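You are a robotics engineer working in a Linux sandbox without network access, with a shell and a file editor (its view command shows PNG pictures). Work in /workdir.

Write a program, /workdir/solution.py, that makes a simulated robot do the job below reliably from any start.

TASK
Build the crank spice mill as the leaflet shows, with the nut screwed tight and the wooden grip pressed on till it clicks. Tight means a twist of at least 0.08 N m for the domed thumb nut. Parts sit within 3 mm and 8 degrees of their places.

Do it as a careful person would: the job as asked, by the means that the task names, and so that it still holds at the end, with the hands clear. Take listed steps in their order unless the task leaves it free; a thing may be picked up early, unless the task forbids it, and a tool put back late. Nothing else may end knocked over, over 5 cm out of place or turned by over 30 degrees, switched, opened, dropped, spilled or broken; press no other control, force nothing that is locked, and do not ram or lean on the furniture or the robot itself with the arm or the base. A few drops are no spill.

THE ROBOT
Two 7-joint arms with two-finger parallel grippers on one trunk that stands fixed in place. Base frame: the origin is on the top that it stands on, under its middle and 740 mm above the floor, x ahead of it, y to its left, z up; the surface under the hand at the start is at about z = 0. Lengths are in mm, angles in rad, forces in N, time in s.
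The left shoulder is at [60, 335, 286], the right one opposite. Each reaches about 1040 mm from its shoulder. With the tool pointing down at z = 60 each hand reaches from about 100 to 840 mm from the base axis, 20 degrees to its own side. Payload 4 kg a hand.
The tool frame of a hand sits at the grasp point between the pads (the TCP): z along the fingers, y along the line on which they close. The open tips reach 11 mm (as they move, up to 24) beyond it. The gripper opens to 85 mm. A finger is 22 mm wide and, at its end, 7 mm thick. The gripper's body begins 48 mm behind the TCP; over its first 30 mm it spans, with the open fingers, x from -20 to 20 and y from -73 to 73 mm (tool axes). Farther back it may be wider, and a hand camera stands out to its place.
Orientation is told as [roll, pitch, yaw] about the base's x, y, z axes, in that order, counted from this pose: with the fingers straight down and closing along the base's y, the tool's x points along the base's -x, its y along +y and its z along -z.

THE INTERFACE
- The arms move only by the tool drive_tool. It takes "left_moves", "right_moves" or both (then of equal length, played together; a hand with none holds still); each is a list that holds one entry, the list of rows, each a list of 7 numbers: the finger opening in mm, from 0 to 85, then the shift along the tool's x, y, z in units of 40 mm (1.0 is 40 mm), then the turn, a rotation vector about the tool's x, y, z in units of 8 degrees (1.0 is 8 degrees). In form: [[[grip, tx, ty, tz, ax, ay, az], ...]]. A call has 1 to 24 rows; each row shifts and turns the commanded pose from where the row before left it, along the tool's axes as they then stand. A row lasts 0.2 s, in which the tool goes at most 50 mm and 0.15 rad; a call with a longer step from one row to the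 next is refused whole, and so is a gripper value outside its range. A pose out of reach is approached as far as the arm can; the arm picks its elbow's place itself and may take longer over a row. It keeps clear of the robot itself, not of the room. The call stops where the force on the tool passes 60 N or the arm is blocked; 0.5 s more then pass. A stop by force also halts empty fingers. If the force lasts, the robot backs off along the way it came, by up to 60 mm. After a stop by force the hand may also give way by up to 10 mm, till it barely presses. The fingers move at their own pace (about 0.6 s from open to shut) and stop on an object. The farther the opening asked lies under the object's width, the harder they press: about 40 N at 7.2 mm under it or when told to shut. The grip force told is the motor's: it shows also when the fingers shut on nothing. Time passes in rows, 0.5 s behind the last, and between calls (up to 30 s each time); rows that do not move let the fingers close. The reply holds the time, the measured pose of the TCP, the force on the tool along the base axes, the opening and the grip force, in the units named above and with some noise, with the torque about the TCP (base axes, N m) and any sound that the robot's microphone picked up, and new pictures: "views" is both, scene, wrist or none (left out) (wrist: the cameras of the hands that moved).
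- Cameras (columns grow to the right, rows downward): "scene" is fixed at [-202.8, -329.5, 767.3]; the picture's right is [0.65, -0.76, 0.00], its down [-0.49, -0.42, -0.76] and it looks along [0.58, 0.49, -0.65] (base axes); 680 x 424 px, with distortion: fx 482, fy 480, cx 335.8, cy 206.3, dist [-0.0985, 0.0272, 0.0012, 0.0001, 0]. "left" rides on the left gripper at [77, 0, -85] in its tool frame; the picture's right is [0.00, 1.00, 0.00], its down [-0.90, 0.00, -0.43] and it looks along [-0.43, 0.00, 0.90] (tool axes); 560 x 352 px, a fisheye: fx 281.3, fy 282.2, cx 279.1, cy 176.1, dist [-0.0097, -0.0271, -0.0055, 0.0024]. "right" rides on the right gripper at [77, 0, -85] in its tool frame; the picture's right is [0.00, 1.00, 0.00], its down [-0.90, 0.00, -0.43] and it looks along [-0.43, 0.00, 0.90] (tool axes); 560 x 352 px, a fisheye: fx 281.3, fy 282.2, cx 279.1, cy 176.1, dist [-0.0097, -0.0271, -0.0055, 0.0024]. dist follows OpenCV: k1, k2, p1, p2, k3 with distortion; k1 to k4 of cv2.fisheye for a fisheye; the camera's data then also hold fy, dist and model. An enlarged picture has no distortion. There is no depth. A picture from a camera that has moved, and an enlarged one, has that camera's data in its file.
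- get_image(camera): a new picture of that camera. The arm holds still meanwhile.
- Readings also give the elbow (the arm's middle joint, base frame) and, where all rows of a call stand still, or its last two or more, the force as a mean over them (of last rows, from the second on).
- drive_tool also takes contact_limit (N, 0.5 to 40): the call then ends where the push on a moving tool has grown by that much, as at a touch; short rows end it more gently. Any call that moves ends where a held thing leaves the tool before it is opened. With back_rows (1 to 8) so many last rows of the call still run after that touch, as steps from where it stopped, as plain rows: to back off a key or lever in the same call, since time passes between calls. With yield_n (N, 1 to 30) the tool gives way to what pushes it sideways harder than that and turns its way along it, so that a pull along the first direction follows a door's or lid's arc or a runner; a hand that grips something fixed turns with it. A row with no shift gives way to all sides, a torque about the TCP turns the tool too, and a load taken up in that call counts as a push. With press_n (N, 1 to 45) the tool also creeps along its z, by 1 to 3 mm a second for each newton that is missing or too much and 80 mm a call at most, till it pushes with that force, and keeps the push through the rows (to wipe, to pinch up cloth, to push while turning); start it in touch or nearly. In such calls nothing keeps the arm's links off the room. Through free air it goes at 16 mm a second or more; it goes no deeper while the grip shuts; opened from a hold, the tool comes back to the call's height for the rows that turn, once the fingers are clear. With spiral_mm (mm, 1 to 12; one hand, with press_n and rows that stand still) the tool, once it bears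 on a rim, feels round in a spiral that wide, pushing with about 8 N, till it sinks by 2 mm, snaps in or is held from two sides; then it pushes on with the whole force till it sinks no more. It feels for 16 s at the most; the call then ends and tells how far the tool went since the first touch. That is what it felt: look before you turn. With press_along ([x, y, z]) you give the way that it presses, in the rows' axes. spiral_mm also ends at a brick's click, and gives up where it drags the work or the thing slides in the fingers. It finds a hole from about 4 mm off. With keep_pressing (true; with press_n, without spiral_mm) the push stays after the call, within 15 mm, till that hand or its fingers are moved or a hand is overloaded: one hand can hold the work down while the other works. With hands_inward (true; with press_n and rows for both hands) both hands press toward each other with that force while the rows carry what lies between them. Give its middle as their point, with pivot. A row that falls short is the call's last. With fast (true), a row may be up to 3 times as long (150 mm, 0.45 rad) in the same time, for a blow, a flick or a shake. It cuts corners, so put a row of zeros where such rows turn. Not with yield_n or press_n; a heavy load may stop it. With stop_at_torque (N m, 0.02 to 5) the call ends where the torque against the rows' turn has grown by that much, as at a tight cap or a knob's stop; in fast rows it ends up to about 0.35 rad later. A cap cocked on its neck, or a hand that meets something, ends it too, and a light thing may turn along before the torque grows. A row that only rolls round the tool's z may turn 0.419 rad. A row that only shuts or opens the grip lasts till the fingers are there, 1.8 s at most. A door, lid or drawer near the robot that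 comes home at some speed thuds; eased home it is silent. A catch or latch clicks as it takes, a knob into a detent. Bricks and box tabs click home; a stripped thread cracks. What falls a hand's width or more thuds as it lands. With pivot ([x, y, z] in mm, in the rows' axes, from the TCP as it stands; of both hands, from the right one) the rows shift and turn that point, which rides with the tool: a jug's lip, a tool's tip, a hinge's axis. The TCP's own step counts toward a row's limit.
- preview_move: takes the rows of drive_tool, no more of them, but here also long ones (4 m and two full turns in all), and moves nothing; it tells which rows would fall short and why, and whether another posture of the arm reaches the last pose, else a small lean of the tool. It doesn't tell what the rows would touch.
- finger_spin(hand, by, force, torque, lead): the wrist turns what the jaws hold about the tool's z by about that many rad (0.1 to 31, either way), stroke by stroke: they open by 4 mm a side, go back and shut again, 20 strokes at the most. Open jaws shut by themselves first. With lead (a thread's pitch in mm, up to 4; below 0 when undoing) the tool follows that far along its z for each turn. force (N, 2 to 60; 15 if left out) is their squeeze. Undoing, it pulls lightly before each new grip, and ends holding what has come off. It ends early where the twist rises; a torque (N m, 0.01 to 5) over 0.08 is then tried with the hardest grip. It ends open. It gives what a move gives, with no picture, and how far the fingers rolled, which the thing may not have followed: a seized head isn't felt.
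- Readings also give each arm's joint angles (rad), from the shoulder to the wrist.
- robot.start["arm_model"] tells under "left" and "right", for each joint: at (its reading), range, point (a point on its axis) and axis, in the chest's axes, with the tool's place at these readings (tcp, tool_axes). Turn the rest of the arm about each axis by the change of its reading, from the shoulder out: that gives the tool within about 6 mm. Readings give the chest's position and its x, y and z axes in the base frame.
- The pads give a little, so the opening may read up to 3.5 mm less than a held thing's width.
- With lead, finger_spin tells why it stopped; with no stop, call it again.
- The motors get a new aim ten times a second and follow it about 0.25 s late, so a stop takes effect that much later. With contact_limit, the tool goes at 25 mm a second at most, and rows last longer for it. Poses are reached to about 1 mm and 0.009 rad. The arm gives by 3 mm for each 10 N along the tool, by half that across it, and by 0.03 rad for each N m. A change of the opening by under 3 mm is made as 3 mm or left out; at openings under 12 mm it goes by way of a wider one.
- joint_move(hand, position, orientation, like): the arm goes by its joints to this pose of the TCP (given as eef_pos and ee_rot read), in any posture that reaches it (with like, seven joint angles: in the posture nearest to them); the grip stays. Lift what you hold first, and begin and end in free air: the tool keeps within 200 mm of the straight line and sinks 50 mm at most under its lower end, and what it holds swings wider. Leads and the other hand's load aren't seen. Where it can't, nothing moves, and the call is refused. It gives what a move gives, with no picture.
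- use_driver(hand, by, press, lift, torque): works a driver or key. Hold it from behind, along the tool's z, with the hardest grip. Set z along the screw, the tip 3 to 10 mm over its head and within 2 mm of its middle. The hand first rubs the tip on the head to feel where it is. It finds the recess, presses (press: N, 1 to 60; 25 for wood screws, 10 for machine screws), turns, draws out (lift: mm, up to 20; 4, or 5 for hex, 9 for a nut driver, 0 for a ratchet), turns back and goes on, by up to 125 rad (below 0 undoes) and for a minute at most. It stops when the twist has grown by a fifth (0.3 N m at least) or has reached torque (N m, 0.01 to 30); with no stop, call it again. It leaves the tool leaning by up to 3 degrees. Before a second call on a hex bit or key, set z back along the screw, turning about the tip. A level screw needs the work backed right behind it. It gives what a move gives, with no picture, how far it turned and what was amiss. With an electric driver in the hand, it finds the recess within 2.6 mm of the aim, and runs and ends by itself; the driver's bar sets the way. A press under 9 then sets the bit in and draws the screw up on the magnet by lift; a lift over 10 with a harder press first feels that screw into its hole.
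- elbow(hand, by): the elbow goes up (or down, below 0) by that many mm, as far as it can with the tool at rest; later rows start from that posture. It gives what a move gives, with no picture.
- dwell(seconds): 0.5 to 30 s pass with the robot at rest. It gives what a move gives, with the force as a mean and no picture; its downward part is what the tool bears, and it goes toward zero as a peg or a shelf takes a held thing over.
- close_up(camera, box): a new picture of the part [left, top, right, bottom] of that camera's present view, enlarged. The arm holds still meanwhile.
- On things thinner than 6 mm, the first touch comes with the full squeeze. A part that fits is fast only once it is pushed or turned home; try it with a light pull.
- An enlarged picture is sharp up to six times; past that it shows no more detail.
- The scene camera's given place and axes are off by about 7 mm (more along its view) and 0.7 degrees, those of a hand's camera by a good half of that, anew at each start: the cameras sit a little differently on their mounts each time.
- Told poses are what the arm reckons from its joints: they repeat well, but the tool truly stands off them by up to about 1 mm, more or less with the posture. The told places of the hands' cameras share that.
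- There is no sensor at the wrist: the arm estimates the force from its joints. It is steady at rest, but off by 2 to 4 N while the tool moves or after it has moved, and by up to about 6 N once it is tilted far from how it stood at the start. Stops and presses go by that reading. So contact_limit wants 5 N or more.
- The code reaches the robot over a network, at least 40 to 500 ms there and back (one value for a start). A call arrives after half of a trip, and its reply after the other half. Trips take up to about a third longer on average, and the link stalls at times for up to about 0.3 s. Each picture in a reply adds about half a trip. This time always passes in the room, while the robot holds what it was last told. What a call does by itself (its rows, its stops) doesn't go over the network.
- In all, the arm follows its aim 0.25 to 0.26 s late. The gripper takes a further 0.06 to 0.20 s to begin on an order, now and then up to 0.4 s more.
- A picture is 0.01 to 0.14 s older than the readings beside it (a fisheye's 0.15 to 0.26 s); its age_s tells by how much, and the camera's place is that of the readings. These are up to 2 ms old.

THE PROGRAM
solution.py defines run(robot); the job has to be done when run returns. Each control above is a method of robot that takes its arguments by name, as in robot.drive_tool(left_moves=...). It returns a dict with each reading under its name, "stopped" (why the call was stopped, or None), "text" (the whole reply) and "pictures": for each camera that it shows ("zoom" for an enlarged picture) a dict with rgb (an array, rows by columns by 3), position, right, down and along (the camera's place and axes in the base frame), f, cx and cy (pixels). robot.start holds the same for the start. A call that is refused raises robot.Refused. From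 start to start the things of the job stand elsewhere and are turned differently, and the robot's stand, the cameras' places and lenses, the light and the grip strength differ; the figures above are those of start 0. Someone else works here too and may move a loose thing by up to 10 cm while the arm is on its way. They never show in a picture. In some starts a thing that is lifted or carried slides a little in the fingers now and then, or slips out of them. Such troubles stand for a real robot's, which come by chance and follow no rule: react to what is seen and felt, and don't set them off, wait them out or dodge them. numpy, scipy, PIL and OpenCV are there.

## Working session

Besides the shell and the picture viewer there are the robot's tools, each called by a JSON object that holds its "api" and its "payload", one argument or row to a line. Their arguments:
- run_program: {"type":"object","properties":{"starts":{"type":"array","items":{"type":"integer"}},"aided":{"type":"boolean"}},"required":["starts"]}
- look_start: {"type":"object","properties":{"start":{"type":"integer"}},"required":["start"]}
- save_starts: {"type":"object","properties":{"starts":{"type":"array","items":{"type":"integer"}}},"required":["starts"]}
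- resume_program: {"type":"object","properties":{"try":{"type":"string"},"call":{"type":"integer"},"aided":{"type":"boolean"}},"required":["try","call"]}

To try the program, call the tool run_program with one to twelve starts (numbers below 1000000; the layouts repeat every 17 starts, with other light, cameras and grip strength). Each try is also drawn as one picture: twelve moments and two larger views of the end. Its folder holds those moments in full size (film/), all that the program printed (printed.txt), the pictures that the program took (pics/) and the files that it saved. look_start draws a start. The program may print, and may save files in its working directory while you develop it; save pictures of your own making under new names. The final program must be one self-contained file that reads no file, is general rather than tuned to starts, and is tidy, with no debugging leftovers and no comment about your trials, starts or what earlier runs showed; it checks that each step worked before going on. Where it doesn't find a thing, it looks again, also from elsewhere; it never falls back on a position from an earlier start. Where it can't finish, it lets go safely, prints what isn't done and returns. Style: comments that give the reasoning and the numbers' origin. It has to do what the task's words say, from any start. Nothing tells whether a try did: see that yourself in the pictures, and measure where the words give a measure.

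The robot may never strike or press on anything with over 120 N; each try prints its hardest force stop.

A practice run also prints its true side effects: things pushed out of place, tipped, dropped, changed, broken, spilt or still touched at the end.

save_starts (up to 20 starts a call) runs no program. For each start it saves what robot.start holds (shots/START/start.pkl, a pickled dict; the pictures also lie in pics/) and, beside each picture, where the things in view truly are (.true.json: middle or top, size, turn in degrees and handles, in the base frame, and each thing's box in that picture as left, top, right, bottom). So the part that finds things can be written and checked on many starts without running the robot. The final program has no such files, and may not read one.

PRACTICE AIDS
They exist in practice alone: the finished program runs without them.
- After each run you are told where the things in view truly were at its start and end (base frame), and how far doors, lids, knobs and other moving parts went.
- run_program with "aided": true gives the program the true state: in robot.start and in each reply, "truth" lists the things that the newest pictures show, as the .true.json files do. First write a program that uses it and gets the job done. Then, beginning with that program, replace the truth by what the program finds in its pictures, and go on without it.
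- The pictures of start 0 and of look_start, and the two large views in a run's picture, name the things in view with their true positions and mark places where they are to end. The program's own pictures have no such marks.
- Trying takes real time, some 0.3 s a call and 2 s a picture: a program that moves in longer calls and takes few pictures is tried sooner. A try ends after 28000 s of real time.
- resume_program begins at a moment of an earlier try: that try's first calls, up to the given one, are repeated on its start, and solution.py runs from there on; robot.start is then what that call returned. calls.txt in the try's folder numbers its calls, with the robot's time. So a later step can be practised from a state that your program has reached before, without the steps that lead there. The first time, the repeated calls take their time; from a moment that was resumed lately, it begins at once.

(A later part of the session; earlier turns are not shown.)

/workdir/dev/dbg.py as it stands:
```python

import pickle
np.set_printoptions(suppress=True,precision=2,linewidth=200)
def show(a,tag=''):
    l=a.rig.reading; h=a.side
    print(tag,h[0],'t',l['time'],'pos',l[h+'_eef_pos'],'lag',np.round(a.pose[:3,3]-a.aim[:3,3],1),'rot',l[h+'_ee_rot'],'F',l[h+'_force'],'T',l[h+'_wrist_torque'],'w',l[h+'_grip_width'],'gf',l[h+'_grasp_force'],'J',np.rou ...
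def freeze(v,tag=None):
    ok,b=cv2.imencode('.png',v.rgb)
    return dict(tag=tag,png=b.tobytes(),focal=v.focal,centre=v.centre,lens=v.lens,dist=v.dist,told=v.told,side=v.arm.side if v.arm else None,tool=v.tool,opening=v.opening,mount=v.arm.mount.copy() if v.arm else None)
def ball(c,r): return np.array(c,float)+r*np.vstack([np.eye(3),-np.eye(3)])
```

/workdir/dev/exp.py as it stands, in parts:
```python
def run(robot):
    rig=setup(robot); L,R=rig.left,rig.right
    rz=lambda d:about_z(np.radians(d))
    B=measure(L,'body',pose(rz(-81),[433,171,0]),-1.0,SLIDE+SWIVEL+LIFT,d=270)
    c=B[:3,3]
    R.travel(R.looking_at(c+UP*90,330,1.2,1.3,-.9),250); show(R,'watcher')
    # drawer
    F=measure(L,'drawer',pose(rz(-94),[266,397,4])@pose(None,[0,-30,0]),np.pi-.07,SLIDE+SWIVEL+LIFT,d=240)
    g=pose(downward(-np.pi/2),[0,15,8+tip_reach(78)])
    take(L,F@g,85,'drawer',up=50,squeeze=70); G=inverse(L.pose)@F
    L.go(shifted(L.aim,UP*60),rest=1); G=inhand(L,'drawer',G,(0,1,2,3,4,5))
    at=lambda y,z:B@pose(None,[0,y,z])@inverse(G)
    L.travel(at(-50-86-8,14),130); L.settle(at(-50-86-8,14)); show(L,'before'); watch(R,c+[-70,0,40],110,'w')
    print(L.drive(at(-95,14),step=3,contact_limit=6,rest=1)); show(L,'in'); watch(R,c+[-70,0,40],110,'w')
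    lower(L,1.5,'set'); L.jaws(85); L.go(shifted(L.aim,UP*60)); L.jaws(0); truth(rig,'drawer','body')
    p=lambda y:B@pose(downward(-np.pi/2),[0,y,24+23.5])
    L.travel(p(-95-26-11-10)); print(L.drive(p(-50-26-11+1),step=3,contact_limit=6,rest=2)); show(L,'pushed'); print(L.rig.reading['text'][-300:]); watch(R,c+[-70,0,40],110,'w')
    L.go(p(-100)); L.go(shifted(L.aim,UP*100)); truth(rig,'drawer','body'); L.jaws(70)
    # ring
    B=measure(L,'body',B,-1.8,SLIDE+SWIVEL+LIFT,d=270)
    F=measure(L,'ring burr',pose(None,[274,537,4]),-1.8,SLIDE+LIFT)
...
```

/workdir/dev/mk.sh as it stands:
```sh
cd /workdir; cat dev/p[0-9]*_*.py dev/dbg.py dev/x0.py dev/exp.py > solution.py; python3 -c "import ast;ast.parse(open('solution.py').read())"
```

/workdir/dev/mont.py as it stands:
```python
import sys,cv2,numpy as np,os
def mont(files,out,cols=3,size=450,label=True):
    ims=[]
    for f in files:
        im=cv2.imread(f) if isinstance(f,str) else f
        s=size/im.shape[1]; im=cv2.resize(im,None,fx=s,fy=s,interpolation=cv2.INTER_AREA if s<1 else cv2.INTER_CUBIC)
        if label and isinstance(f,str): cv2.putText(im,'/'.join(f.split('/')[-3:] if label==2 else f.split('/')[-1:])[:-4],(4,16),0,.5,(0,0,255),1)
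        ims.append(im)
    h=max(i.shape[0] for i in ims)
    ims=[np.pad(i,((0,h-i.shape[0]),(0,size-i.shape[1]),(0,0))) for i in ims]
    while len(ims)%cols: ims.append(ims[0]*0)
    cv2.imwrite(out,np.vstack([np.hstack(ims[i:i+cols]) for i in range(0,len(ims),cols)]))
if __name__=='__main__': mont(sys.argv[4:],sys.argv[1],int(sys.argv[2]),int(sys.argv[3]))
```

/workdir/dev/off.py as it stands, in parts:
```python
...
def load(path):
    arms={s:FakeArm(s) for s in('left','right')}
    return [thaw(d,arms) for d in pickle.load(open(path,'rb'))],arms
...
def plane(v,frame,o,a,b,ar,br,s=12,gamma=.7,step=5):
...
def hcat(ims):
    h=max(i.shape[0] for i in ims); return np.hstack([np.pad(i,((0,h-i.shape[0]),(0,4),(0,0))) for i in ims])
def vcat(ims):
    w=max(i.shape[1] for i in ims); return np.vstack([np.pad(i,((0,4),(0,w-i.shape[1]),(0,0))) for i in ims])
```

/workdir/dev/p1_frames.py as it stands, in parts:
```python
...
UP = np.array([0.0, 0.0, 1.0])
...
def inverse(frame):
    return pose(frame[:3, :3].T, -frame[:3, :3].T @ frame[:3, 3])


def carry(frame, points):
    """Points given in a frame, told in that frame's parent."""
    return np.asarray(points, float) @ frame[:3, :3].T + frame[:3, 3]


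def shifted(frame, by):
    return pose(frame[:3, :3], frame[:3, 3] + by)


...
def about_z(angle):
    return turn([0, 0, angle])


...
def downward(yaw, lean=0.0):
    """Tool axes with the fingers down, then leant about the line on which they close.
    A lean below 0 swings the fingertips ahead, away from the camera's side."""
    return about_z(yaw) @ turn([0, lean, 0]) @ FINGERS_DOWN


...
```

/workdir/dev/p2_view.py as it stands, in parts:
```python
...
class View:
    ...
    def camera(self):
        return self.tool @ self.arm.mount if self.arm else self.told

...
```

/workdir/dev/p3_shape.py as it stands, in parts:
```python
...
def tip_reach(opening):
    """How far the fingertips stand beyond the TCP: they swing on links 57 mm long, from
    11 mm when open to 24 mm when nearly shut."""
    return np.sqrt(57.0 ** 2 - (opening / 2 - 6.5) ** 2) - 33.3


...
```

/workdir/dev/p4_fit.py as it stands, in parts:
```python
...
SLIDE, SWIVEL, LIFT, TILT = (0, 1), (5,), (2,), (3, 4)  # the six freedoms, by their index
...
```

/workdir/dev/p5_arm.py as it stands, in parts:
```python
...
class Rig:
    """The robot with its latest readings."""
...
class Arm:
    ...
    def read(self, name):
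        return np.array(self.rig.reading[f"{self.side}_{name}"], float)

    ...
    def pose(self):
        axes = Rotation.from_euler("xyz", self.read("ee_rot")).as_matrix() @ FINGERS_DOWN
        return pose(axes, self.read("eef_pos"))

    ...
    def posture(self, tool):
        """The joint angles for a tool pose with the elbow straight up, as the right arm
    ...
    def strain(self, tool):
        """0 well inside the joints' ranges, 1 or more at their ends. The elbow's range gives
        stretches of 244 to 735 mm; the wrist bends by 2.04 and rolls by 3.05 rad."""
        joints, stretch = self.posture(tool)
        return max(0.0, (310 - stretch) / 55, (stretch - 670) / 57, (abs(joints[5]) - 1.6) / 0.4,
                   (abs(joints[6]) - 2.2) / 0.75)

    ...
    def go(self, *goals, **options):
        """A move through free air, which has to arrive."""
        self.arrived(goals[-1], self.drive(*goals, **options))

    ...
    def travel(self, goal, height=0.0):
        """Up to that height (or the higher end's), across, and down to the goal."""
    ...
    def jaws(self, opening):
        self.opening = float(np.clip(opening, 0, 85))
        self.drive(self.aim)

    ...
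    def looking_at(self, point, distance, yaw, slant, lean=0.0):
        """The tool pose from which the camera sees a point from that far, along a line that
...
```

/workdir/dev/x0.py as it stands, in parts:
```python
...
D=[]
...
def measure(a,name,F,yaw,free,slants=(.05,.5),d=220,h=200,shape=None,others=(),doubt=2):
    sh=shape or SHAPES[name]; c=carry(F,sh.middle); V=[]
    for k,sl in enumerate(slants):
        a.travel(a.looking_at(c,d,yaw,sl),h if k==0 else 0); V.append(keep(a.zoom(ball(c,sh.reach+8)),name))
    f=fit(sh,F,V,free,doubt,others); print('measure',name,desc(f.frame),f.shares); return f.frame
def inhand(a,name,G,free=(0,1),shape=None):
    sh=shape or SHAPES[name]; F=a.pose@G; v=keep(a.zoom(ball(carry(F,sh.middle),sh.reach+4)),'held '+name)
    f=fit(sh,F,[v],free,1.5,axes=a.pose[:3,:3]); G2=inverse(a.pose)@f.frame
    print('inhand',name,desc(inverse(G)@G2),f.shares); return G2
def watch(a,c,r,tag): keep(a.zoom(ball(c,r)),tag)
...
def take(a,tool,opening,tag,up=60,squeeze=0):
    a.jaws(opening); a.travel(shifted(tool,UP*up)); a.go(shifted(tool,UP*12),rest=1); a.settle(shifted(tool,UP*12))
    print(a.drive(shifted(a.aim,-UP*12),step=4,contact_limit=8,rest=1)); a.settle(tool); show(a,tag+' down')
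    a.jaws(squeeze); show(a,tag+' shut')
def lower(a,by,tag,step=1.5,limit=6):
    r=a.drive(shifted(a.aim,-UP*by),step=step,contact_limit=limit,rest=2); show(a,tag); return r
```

View /workdir/runs/007_start0/film.png

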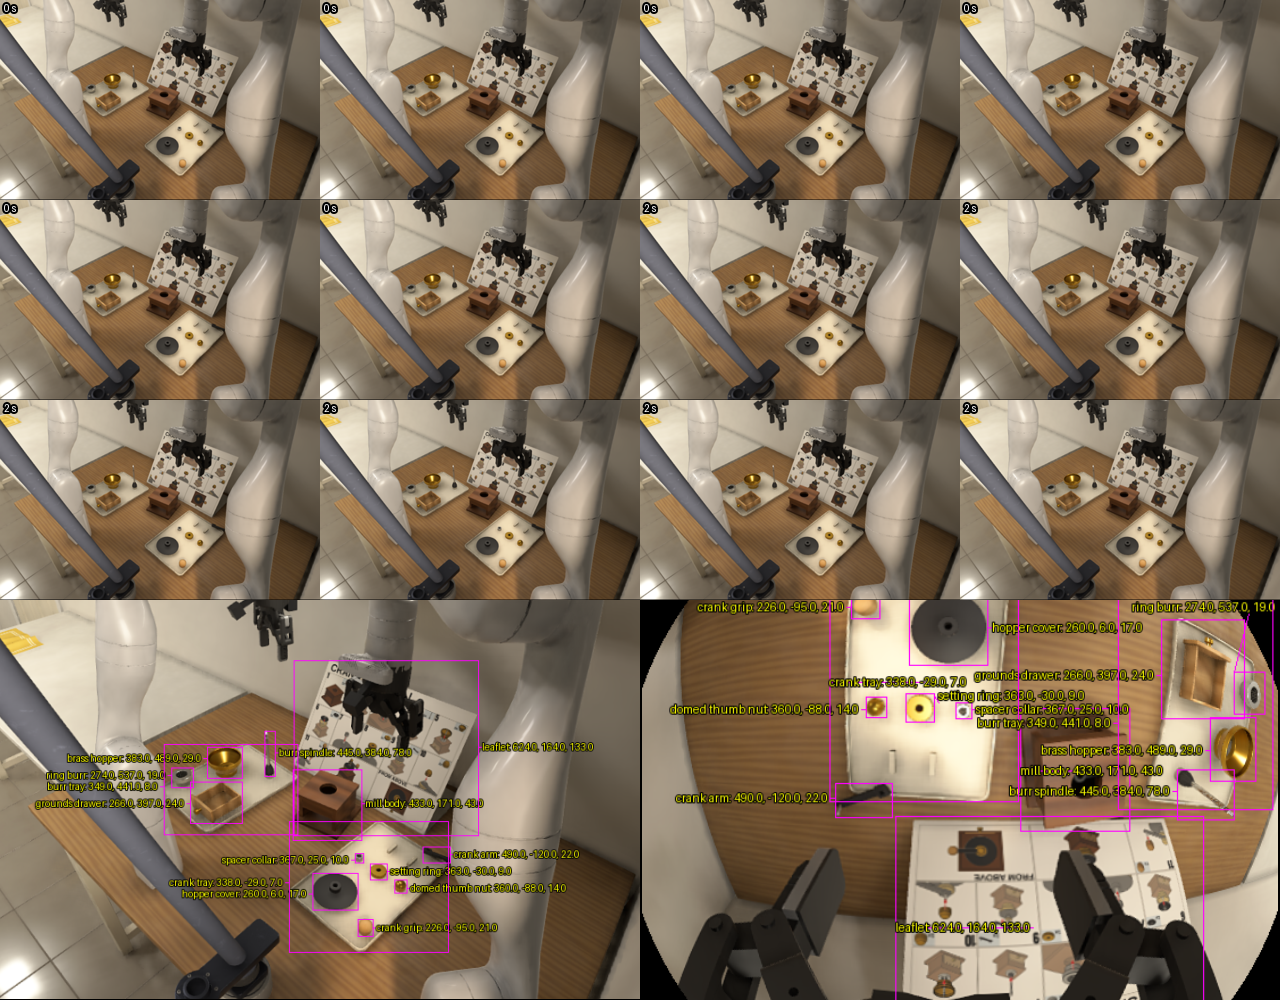

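```bash
cd /workdir; python3 - <<'E'
s=open('dev/exp.py').read()
s=s.replace('''    rz=lambda d''','''    for a in rig.arms: a.go(shifted(a.aim,UP*(250-a.aim[2,3])))
    for z,y in((250,330),(150,330),(250,480)):
        L.travel(pose(downward(0,-1.75),[420,y,z+150]),0) if 0 else None
    rz=lambda d''')
s=s.replace('''    for z,y in((250,330),(150,330),(250,480)):
        L.travel(pose(downward(0,-1.75),[420,y,z+150]),0) if 0 else None
''','')
open('dev/exp.py','w').write(s)
E
sh dev/mk.sh
```

```text
(no output)
```

{"api": "run_program", "payload": {
  "starts": [0],
  "aided": true
}}

```text
start 0: the program crashed; ended at 39 s after 17 calls; force stops 0; side effects: none; picture: runs/008_start0/film.png
truly, at the start (base frame, mm): mill body middle [433.0, 171.0, 43.0], turned -81.0 degrees; grounds drawer middle [266.0, 397.0, 24.0], turned -94.0 degrees; ring burr middle [274.0, 537.0, 19.0], turned 164.0 degrees; burr spindle middle [445.0, 384.0, 78.0], turned -94.0 degrees; brass hopper middle [383.0, 489.0, 29.0], turned -94.0 degrees; hopper cover middle [260.0, 6.0, 17.0], turned -94.0 degrees; spacer collar middle [367.0, 25.0, 10.0], turned -94.0 degrees; setting ring middle [363.0, -30.0, 9.0], turned -94.0 degrees; crank arm middle [490.0, -120.0, 22.0], turned -68.0 degrees; domed thumb nut middle [360.0, -88.0, 14.0], turned -94.0 degrees; crank grip middle [226.0, -95.0, 21.0], turned -46.0 degrees; crank tray middle [338.0, -29.0, 7.0], turned -94.0 degrees; burr tray middle [349.0, 441.0, 8.0], turned -94.0 degrees; leaflet middle [624.0, 164.0, 133.0], turned -90.0 degrees
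truly, at the end (base frame, mm): mill body middle [433.0, 171.0, 43.0], turned -81.0 degrees; grounds drawer middle [266.0, 397.0, 24.0], turned -94.0 degrees; ring burr middle [274.0, 537.0, 19.0], turned 164.0 degrees; burr spindle middle [445.0, 384.0, 78.0], turned -94.0 degrees; brass hopper middle [383.0, 489.0, 29.0], turned -94.0 degrees; hopper cover middle [260.0, 6.0, 17.0], turned -94.0 degrees; spacer collar middle [367.0, 25.0, 10.0], turned -94.0 degrees; setting ring middle [363.0, -30.0, 9.0], turned -94.0 degrees; crank arm middle [490.0, -120.0, 22.0], turned -68.0 degrees; domed thumb nut middle [360.0, -88.0, 14.0], turned -94.0 degrees; crank grip middle [226.0, -95.0, 21.0], turned -46.0 degrees; burr tray middle [349.0, 441.0, 8.0], turned -94.0 degrees; crank tray middle [338.0, -29.0, 7.0], turned -94.0 degrees; leaflet middle [624.0, 164.0, 133.0], turned -90.0 degrees
measure body [433.58 170.55  -0.7 ] [  0.     0.   -80.86] [0.6  0.66]
watcher r t 17.8 pos [363.3, -20.6, 183.1] lag [-0.1 -0.1  0.2] rot [-0.002, -0.902, 1.201] F [-0.2, -1.5, -1.0] T [0.21, -0.06, -0.01] w 85.1 gf 0.0 J [ 0.55  0.37  0.24  2.52  1.09 -0.83  2.79] stop None
measure drawer [235.93 399.06   3.92] [  0.     0.   -94.14] [0.62 0.66]
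Traceback (most recent call last):
  File "solution.py", line 784, in run
    take(L,F@g,85,'drawer',up=50,squeeze=70); G=inverse(L.pose)@F
    ~~~~^^^^^^^^^^^^^^^^^^^^^^^^^^^^^^^^^^^^
  File "solution.py", line 769, in take
    a.jaws(opening); a.travel(shifted(tool,UP*up)); a.go(shifted(tool,UP*12),rest=1); a.settle(shifted(tool,UP*12))
                     ~~~~~~~~^^^^^^^^^^^^^^^^^^^^^
  File "solution.py", line 629, in travel
    self.go(start, above, goal, rest=2)
    ~~~~~~~^^^^^^^^^^^^^^^^^^^^^^^^^^^^
  File "solution.py", line 592, in go
    self.arrived(goals[-1], self.drive(*goals, **options))
    ~~~~~~~~~~~~^^^^^^^^^^^^^^^^^^^^^^^^^^^^^^^^^^^^^^^^^^
  File "solution.py", line 598, in arrived
    raise Trouble(f"the {self.side} hand fell {distance:.0f} mm and {angle:.2f} rad "
<run_path>.Trouble: the left hand fell 12 mm and 0.01 rad short (out of reach)
```

```bash
cd /workdir; cat > dev/pr.sh <<'E'
# print the newest (or given) run's output, shortened
d=${1:-$(ls -d /workdir/runs/* | tail -1)}; echo $d; sed -e 's/ J \[[^]]*\]//' -e 's/ stop None//' $d/printed.txt | cut -c1-${2:-230}
E
sh dev/pr.sh
```

```text
/workdir/runs/008_start0
measure body [433.58 170.55  -0.7 ] [  0.     0.   -80.86] [0.6  0.66]
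watcher r t 17.8 pos [363.3, -20.6, 183.1] lag [-0.1 -0.1  0.2] rot [-0.002, -0.902, 1.201] F [-0.2, -1.5, -1.0] T [0.21, -0.06, -0.01] w 85.1 gf 0.0
measure drawer [235.93 399.06   3.92] [  0.     0.   -94.14] [0.62 0.66]
Traceback (most recent call last):
  File "solution.py", line 784, in run
    take(L,F@g,85,'drawer',up=50,squeeze=70); G=inverse(L.pose)@F
    ~~~~^^^^^^^^^^^^^^^^^^^^^^^^^^^^^^^^^^^^
  File "solution.py", line 769, in take
    a.jaws(opening); a.travel(shifted(tool,UP*up)); a.go(shifted(tool,UP*12),rest=1); a.settle(shifted(tool,UP*12))
                     ~~~~~~~~^^^^^^^^^^^^^^^^^^^^^
  File "solution.py", line 629, in travel
    self.go(start, above, goal, rest=2)
    ~~~~~~~^^^^^^^^^^^^^^^^^^^^^^^^^^^^
  File "solution.py", line 592, in go
    self.arrived(goals[-1], self.drive(*goals, **options))
    ~~~~~~~~~~~~^^^^^^^^^^^^^^^^^^^^^^^^^^^^^^^^^^^^^^^^^^
  File "solution.py", line 598, in arrived
    raise Trouble(f"the {self.side} hand fell {distance:.0f} mm and {angle:.2f} rad "
<run_path>.Trouble: the left hand fell 12 mm and 0.01 rad short (out of reach)
```

```bash
cd /workdir; python3 - <<'E'
s=open('dev/exp.py').read()
s=s.replace('''    R.travel(R.looking_at(c+UP*90,330,1.2,1.3,-.9),250); show(R,'watcher')
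''','''    R.travel(R.looking_at(c+UP*130,300,1.2,1.45,-1.1),250); show(R,'watcher')
    for yaw in (1.2+np.pi,1.2+np.pi/2+np.pi):
        L.travel(pose(downward(yaw),c+[0,30,140]))
        for w in (85,30,3):
            L.jaws(w); watch(R,c+[0,30,185],95,'gripper'); D[-1]['other']=L.pose; D[-1]['w']=L.width
    L.jaws(85)
''')
s=s.replace('''    g=pose(downward(-np.pi/2),[0,15,8+tip_reach(78)])
''','''    g=pose(downward(np.pi/2,-.25),[0,40,8+tip_reach(78)])
    take(L,F@g,85,'drawer',up=50,squeeze=70); G=inverse(L.pose)@F
    L.go(shifted(L.aim,UP*60),rest=1); G=inhand(L,'drawer',G,(0,1,2,3,4,5))
    F=B@pose(None,[0,-160,0]); F[2,3]=0
    L.travel(shifted(F,UP*8)@inverse(G),130); lower(L,8.5,'staged'); L.jaws(85); L.go(shifted(L.aim,UP*80))
    F=measure(L,'drawer',F,np.pi,SLIDE+SWIVEL+LIFT,d=240,h=150)
    g=pose(downward(-np.pi/2),[0,15,8+tip_reach(78)])
''')
s=s.replace("-50-86-8,14","-50-86-6,14")
open('dev/exp.py','w').write(s)
E
sh dev/mk.sh
```

```text
(no output)
```

{"api": "run_program", "payload": {
  "starts": [0],
  "aided": true
}}

```text
start 0: the program crashed; ended at 20 s after 9 calls; force stops 0; side effects: none; picture: runs/009_start0/film.png
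truly, at the start (base frame, mm): mill body middle [433.0, 171.0, 43.0], turned -81.0 degrees; grounds drawer middle [266.0, 397.0, 24.0], turned -94.0 degrees; ring burr middle [274.0, 537.0, 19.0], turned 164.0 degrees; burr spindle middle [445.0, 384.0, 78.0], turned -94.0 degrees; brass hopper middle [383.0, 489.0, 29.0], turned -94.0 degrees; hopper cover middle [260.0, 6.0, 17.0], turned -94.0 degrees; spacer collar middle [367.0, 25.0, 10.0], turned -94.0 degrees; setting ring middle [363.0, -30.0, 9.0], turned -94.0 degrees; crank arm middle [490.0, -120.0, 22.0], turned -68.0 degrees; domed thumb nut middle [360.0, -88.0, 14.0], turned -94.0 degrees; crank grip middle [226.0, -95.0, 21.0], turned -46.0 degrees; crank tray middle [338.0, -29.0, 7.0], turned -94.0 degrees; burr tray middle [349.0, 441.0, 8.0], turned -94.0 degrees; leaflet middle [624.0, 164.0, 133.0], turned -90.0 degrees
truly, at the end (base frame, mm): mill body middle [433.0, 171.0, 43.0], turned -81.0 degrees; grounds drawer middle [266.0, 397.0, 24.0], turned -94.0 degrees; ring burr middle [274.0, 537.0, 19.0], turned 164.0 degrees; burr spindle middle [445.0, 384.0, 78.0], turned -94.0 degrees; brass hopper middle [383.0, 489.0, 29.0], turned -94.0 degrees; hopper cover middle [260.0, 6.0, 17.0], turned -94.0 degrees; spacer collar middle [367.0, 25.0, 10.0], turned -94.0 degrees; setting ring middle [363.0, -30.0, 9.0], turned -94.0 degrees; crank arm middle [490.0, -120.0, 22.0], turned -68.0 degrees; domed thumb nut middle [360.0, -88.0, 14.0], turned -94.0 degrees; crank grip middle [226.0, -95.0, 21.0], turned -46.0 degrees; crank tray middle [338.0, -29.0, 7.0], turned -94.0 degrees; leaflet middle [624.0, 164.0, 133.0], turned -90.0 degrees; burr tray middle [349.0, 441.0, 8.0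], turned -94.0 degrees
measure body [433.51 170.56  -0.72] [  0.     0.   -80.85] [0.59 0.65]
Traceback (most recent call last):
  File "solution.py", line 780, in run
    R.travel(R.looking_at(c+UP*130,300,1.2,1.45,-1.1),250); show(R,'watcher')
    ~~~~~~~~^^^^^^^^^^^^^^^^^^^^^^^^^^^^^^^^^^^^^^^^^^^^^^
  File "solution.py", line 635, in travel
    self.go(goal, rest=2)
    ~~~~~~~^^^^^^^^^^^^^^
  File "solution.py", line 592, in go
    self.arrived(goals[-1], self.drive(*goals, **options))
    ~~~~~~~~~~~~^^^^^^^^^^^^^^^^^^^^^^^^^^^^^^^^^^^^^^^^^^
  File "solution.py", line 598, in arrived
    raise Trouble(f"the {self.side} hand fell {distance:.0f} mm and {angle:.2f} rad "
<run_path>.Trouble: the right hand fell 39 mm and 0.01 rad short (out of reach)
```

```bash
cd /workdir; sed -i 's/300,1.2,1.45,-1.1/300,1.57,1.45,-1.1/; s/for yaw in (1.2+np.pi,1.2+np.pi\/2+np.pi)/for yaw in (-1.57,np.pi)/' dev/exp.py; sh dev/mk.sh; cat > /tmp/t.py <<'E'
exec(open('/workdir/dev/off.py').read())
st=pickle.load(open('shots/0/start.pkl','rb'))
rig=Rig(types.SimpleNamespace(start=st)); L,R=rig.arms; c=np.array([433,171,0])
g=R.looking_at(c+UP*130,300,1.57,1.45,-1.1); print(g[:3,3],R.posture(g),R.strain(g))
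g=pose(about_z(np.radians(-94)),[236,399,4])@pose(downward(np.pi/2,-.25),[0,40,8+tip_reach(78)]); print(g[:3,3],L.posture(g),L.strain(g))
g=pose(about_z(np.radians(-81)),[433,171,0])@pose(None,[0,-160,0])@pose(downward(np.pi/2,-.25),[0,40,8+tip_reach(78)]); print(g[:3,3],L.posture(g),L.strain(g))
g=pose(about_z(np.radians(-81)),[433,171,0])@pose(None,[0,-160,0])@pose(downward(-np.pi/2),[0,15,8+tip_reach(78)]); print(g[:3,3],L.posture(g),L.strain(g))
E
python3 /tmp/t.py
```

```text
[432.85 -16.13 196.22] (array([ 0.1 ,  0.63,  0.  ,  2.1 , -1.46,  1.1 , -0.46]), np.float64(377.9832320020557)) 0.0
[275.9  396.21  25.53] (array([ 0.47,  0.63,  0.  ,  2.81, -0.26, -0.52,  2.84]), np.float64(161.73653772230185)) 2.6956993141399663
[314.48 152.23  21.53] (array([-0.82,  0.59,  0.  ,  2.47,  1.28, -0.21,  2.82]), np.float64(263.1695565505186)) 0.8514626081723887
[289.79 148.32  21.53] (array([-0.67,  0.58,  0.  ,  2.36,  0.  ,  0.2 ,  0.83]), np.float64(296.480836483566)) 0.24580297302607257
```

```bash
cd /workdir; sed -i 's/downward(np.pi\/2,-.25)/downward(-np.pi\/2,-.25)/' dev/exp.py; sh dev/mk.sh
```

```text
(no output)
```

{"api": "run_program", "payload": {
  "starts": [0],
  "aided": true
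}}

```text
start 0: the program ran to its end; ended at 240 s after 173 calls; force stops 0; side effects: none; picture: runs/010_start0/film.png
truly, at the start (base frame, mm): mill body middle [433.0, 171.0, 43.0], turned -81.0 degrees; grounds drawer middle [266.0, 397.0, 24.0], turned -94.0 degrees; ring burr middle [274.0, 537.0, 19.0], turned 164.0 degrees; burr spindle middle [445.0, 384.0, 78.0], turned -94.0 degrees; brass hopper middle [383.0, 489.0, 29.0], turned -94.0 degrees; hopper cover middle [260.0, 6.0, 17.0], turned -94.0 degrees; spacer collar middle [367.0, 25.0, 10.0], turned -94.0 degrees; setting ring middle [363.0, -30.0, 9.0], turned -94.0 degrees; crank arm middle [490.0, -120.0, 22.0], turned -68.0 degrees; domed thumb nut middle [360.0, -88.0, 14.0], turned -94.0 degrees; crank grip middle [226.0, -95.0, 21.0], turned -46.0 degrees; crank tray middle [338.0, -29.0, 7.0], turned -94.0 degrees; burr tray middle [349.0, 441.0, 8.0], turned -94.0 degrees; leaflet middle [624.0, 164.0, 133.0], turned -90.0 degrees
truly, at the end (base frame, mm): mill body middle [433.0, 171.0, 43.0], turned -81.0 degrees; grounds drawer middle [414.0, 167.0, 32.0], turned -81.0 degrees; ring burr middle [434.0, 170.0, 83.0], turned 164.0 degrees; burr spindle middle [433.0, 170.0, 125.0], turned -81.0 degrees; brass hopper middle [383.0, 488.0, 29.0], turned -94.0 degrees; hopper cover middle [260.0, 6.0, 17.0], turned -94.0 degrees; spacer collar middle [367.0, 25.0, 10.0], turned -94.0 degrees; setting ring middle [363.0, -30.0, 9.0], turned -94.0 degrees; crank arm middle [490.0, -120.0, 22.0], turned -68.0 degrees; domed thumb nut middle [360.0, -88.0, 14.0], turned -94.0 degrees; crank grip middle [226.0, -95.0, 21.0], turned -46.0 degrees; burr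 tray middle [349.0, 441.0, 8.0], turned -94.0 degrees; crank tray middle [338.0, -29.0, 7.0], turned -94.0 degrees; leaflet middle [624.0, 164.0, 133.0], turned -90.0 degrees
[433.8, 171.0, 109.5] lag [0. 0. 0.] rot [-0.005, 0.004, -1.804] F [0.4, -2.9, -1.2] T [0.3, 0.26, -0.09] w 52.2 gf 39.8 J [ 0.41  0.5   0.01  1.92 -0.    0.72 -1.74] stop stopped in row 18 (left hand): the force on the tool changed by as much as was asked; the commanded pose now lies on the row's line, as far along as the tool got
   truth mill body [433.0, 171.0, 43.0] -81.0 0 [0.0, 86.0]
   truth ring burr [434.0, 170.0, 83.0] 164.0 0 [68.0, 98.0]
   truth burr spindle [445.0, 384.0, 78.0] -93.0 0 [5.0, 152.0]
   truth burr tray [349.0, 441.0, 8.0] -94.0 0 [0.0, 16.0]
measure spindle [445.06 383.25   5.  ] [ -0.04  -0.25 -94.42] [0.6  0.64]
None
spindle down l t 212.6 pos [445.5, 383.7, 156.4] lag [ 0.  -0.1  0.7] rot [0.002, -0.009, -1.653] F [-1.0, -2.8, 0.5] T [0.46, -0.05, 0.02] w 24.4 gf 0.2 J [-0.14  0.38  0.01  1.93 -0.02  0.84 -1.32] stop None
spindle shut l t 213.9 pos [445.6, 383.7, 156.3] lag [ 0.1 -0.1  0.6] rot [0.004, -0.009, -1.655] F [-1.0, -2.5, 0.4] T [0.42, -0.1, 0.0] w 5.9 gf 38.8 J [-0.14  0.38  0.01  1.93 -0.02  0.83 -1.32] stop None
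lifted l t 215.4 pos [445.7, 383.8, 186.3] lag [ 0.2 -0.   0.6] rot [0.002, -0.009, -1.655] F [-0.2, -1.1, -1.8] T [0.2, 0.04, -0.1] w 5.9 gf 38.6 J [-0.14  0.33  0.02  1.88 -0.02  0.93 -1.33] stop None
inhand spindle [-0.53  0.75  0.  ] [0.13 0.13 0.  ] [0.63]
inhand spindle [ 0.06  0.12 -0.  ] [ 0.03 -0.08  0.  ] [0.64]
spindle mid l t 224.8 pos [433.7, 170.6, 213.8] lag [ 0.2  0.1 -0.9] rot [0.002, -0.01, -1.421] F [-0.7, -2.1, 0.2] T [0.37, 0.08, 0.11] w 5.9 gf 38.9 J [ 0.39  0.32 -0.01  1.78 -0.01  1.02 -2.11] stop None
spindle in l t 228.3 pos [433.9, 170.1, 202.8] lag [0. 0. 0.] rot [0.002, -0.012, -1.421] F [-1.4, -3.1, 4.8] T [0.4, -0.12, 0.02] w 5.9 gf 39.0 J [ 0.39  0.34 -0.01  1.8  -0.01  0.99 -2.11] stop stopped in row 14 (left hand): the force on the tool changed by as much as was asked; the commanded pose now lies on the row's line, as far along as the tool got
foot [434.04 169.64  51.5 ]
   truth mill body [433.0, 171.0, 43.0] -81.0 0 [0.0, 86.0]
   truth ring burr [434.0, 170.0, 83.0] 164.0 0 [68.0, 98.0]
   truth burr spindle [433.0, 170.0, 125.0] -81.0 0 [51.0, 198.0]
   truth burr tray [349.0, 441.0, 8.0] -94.0 0 [0.0, 16.0]
measure hopper [382.8  488.77   3.93] [0. 0. 0.] [0.6  0.74]
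end l t 239.9 pos [395.9, 527.8, 163.6] lag [-0.4 -0.2 -0.2] rot [-0.004, 0.002, -1.796] F [-1.6, -3.2, 2.2] T [0.56, -0.15, 0.03] w 20.0 gf 0.1 J [-0.45  0.37  0.11  1.92 -0.05  0.86 -0.76] stop None
```

```bash
cd /workdir; sh dev/pr.sh | head -32; cat > dev/sheet.py <<'E'
"""python3 dev/sheet.py run tagprefix cols size [first last] -> /tmp/a.png"""
exec(open('/workdir/dev/off.py').read())
run=sorted(glob.glob(f'/workdir/runs/{sys.argv[1]}*'))[-1]
V,arms=load(run+'/D.pkl'); ims=[]
tags=sys.argv[2].split(',')
for i,v in enumerate(V):
    if any(v.tag.startswith(t) for t in tags):
        im=np.uint8(255*(v.rgb[:,:,::-1]/255.)**.7).copy(); cv2.putText(im,f'{i} {v.tag}',(4,22),0,.8,(0,0,255),2); ims.append(im)
if len(sys.argv)>5: ims=ims[int(sys.argv[5]):int(sys.argv[6])]
mont(ims,'/tmp/a.png',int(sys.argv[3]),int(sys.argv[4]))
E
python3 dev/sheet.py 010 w,stub,held 5 320
```

```text
/workdir/runs/010_start0
measure body [433.39 170.54  -0.75] [  0.     0.   -80.84] [0.59 0.65]
watcher r t 20.6 pos [436.7, -16.8, 192.9] lag [-0.3 -0.6 -0.4] rot [-0.003, -1.103, 1.578] F [0.3, -1.2, -1.0] T [0.3, -0.09, -0.05] w 85.1 gf 0.0
measure drawer [235.78 398.79   4.  ] [  0.     0.   -94.12] [0.6  0.69]
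None
drawer down l t 66.8 pos [275.4, 396.0, 25.2] lag [-0.1  0.4 -0.5] rot [-0.002, -0.248, 3.074] F [-0.9, -2.9, 2.0] T [0.51, 0.01, -0.07] w 85.1 gf 0.1
drawer shut l t 68.6 pos [275.5, 396.0, 25.4] lag [-0.   0.4 -0.3] rot [-0.002, -0.25, 3.073] F [-0.1, -3.1, 3.3] T [0.55, 0.1, -0.1] w 78.1 gf 39.0
inhand drawer [-0.27 -0.1  -0.48] [ 0.17  0.52 -0.23] [0.62]
staged l t 78.1 pos [315.8, 151.5, 21.9] lag [ 0.9 -0.1  0.6] rot [0.005, -0.248, -2.978] F [3.6, -2.7, 3.1] T [0.35, 0.55, 0.02] w 78.1 gf 38.9
measure drawer [276.35 145.17   0.05] [  0.     0.   -80.77] [0.65 0.65]
None
drawer down l t 102.9 pos [291.1, 147.7, 21.3] lag [ 0.3  0.1 -0.8] rot [0.0, 0.0, -2.988] F [-1.4, -3.2, 0.7] T [0.51, -0.12, 0.05] w 85.1 gf 0.1
drawer shut l t 105.1 pos [291.7, 147.1, 21.9] lag [ 0.9 -0.5 -0.2] rot [0.0, 0.0, -2.988] F [-1.1, -3.1, 2.1] T [0.45, -0.11, -0.03] w 78.1 gf 38.9
inhand drawer [ 0.48  0.31 -0.22] [ 0.28  0.36 -0.1 ] [0.63]
before l t 114.5 pos [308.1, 150.0, 35.1] lag [ 0.5 -1.  -0.2] rot [0.007, -0.004, -2.988] F [-0.3, -0.2, 1.7] T [-0.02, 0.06, 0.1] w 78.1 gf 39.2
None
in l t 119.0 pos [355.7, 158.0, 34.4] lag [ 1.1  0.1 -0.8] rot [0.007, -0.006, -2.988] F [-1.3, -2.0, -0.1] T [0.28, -0.01, 0.07] w 78.1 gf 39.0
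set l t 120.6 pos [355.9, 157.7, 34.1] lag [ 1.3 -0.2  0.4] rot [0.006, -0.002, -2.99] F [-1.6, -1.6, 3.0] T [0.11, -0.1, 0.04] w 78.1 gf 39.1
   truth mill body [433.0, 171.0, 43.0] -81.0 0 [0.0, 86.0]
   truth grounds drawer [368.0, 160.0, 31.0] -81.0 7 [5.0, 57.0]
None
pushed l t 132.2 pos [347.8, 156.7, 46.0] lag [-0.7 -0.2 -0.7] rot [0.0, 0.0, -2.986] F [-4.5, -0.4, 2.4] T [-0.12, -0.2, 0.11] w 0.0 gf 29.9
h: 85.1
right_grasp_force: 0.2
right_joint angles: [0.086, 0.649, -0.014, 2.086, -1.454, 1.1, -0.456]
right_elbow: [313.9, -314.1, 620.9]
left joints allow a turn about the tool's z of: [5.061, -3.491]
chest position: [-0.0, 0.0, 285.8]
chest axes: [[1.0, 0.0, 0.0], [0.0, 1.0, 0.0], [0.0, 0.0, 1.0]]
   truth mill body [433.0, 171.0, 43.0] -81.0 0 [0.0, 86.0]
   truth grounds drawer [414.0, 167.0, 32.0] -81.0 0 [12.0, 51.0]
measure body [433.43 170.81  -0.61] [  0.     0.   -80.67] [0.55 0.67]
```

View /tmp/a.png

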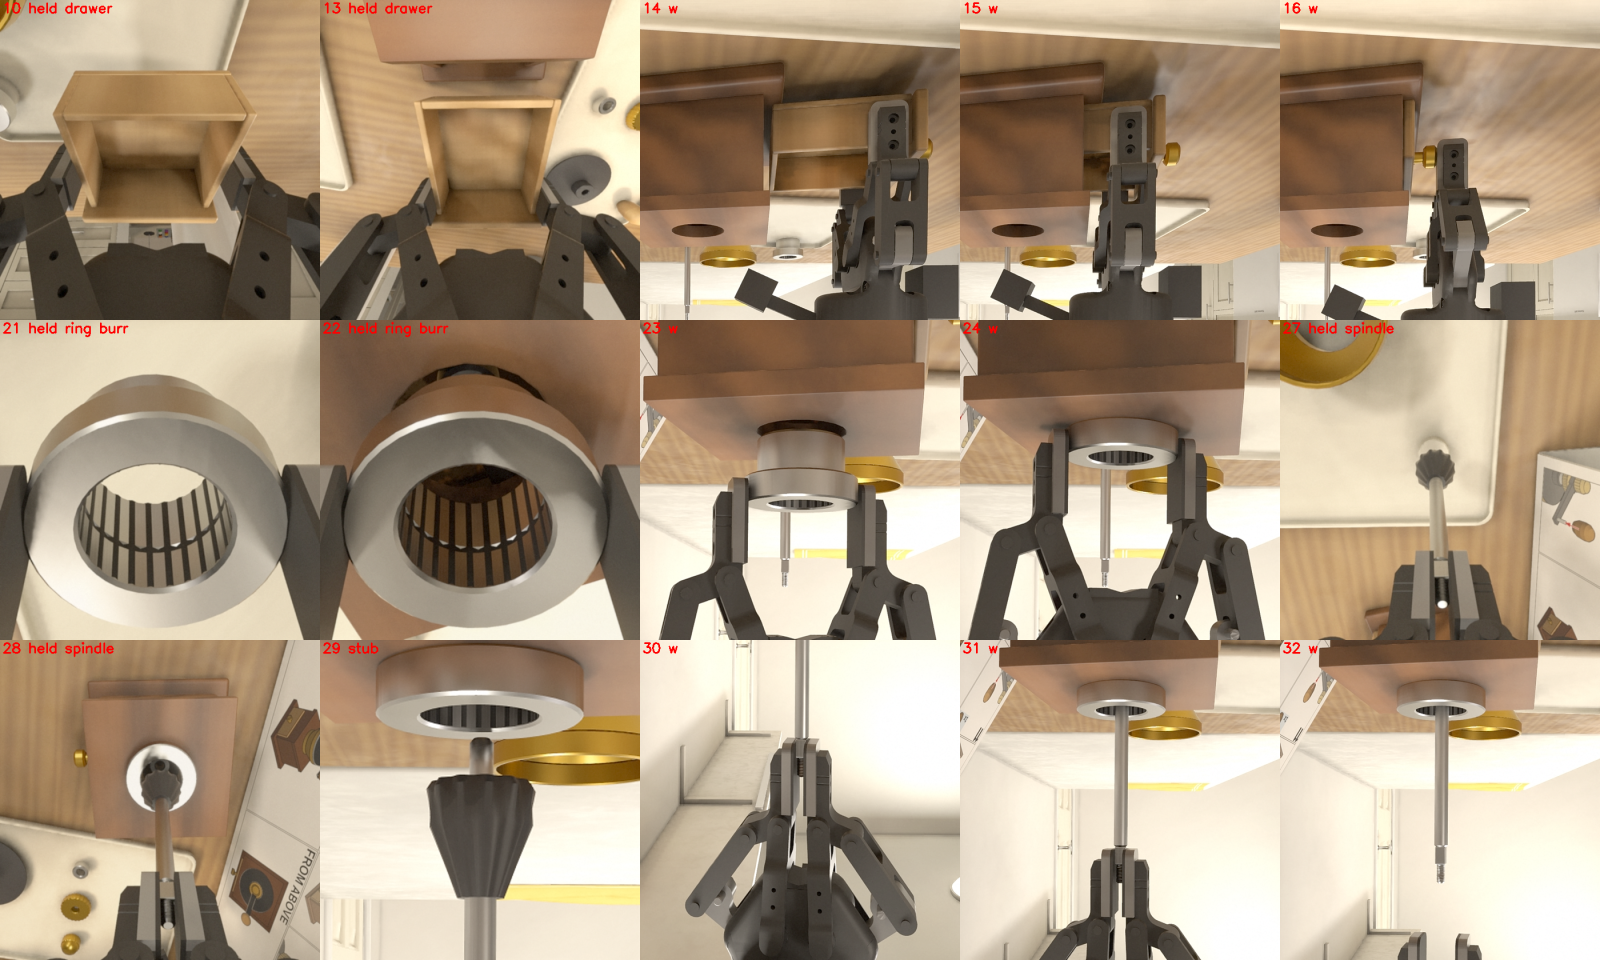

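```bash
cd /workdir; cat > /tmp/t.py <<'E'
exec(open('/workdir/dev/off.py').read())
raw=pickle.load(open('runs/010_start0/D.pkl','rb')); V,arms=load('runs/010_start0/D.pkl')
arms['right'].mount=raw[2]['mount']
ims=[]
for d,v in zip(raw,V):
    if d['tag']!='gripper': continue
    T=d['other']; e=carry(inverse(T),v.camera[:3,3]); print(e,d['w'])
    if abs(e[0])>abs(e[1]): ims.append(plane(v,T,[0,0,0],[0,1,0],[0,0,-1],(-80,80),(-30,120),s=3.4,step=10))
    else: ims.append(plane(v,T,[0,0,0],[1,0,0],[0,0,-1],(-50,110),(-30,120),s=3.4,step=10))
cv2.imwrite('/tmp/a.png',vcat([hcat(ims[:3]),hcat(ims[3:])]))
E
python3 /tmp/t.py
```

```text
[-328.43   -0.78  -25.52] 85.1
[-328.43   -0.78  -25.52] 30.3
[-328.43   -0.78  -25.52] 3.0
[  0.18 328.22 -27.24] 84.7
[  0.61 328.03 -26.34] 29.6
[  0.61 328.03 -26.44] 3.7
```

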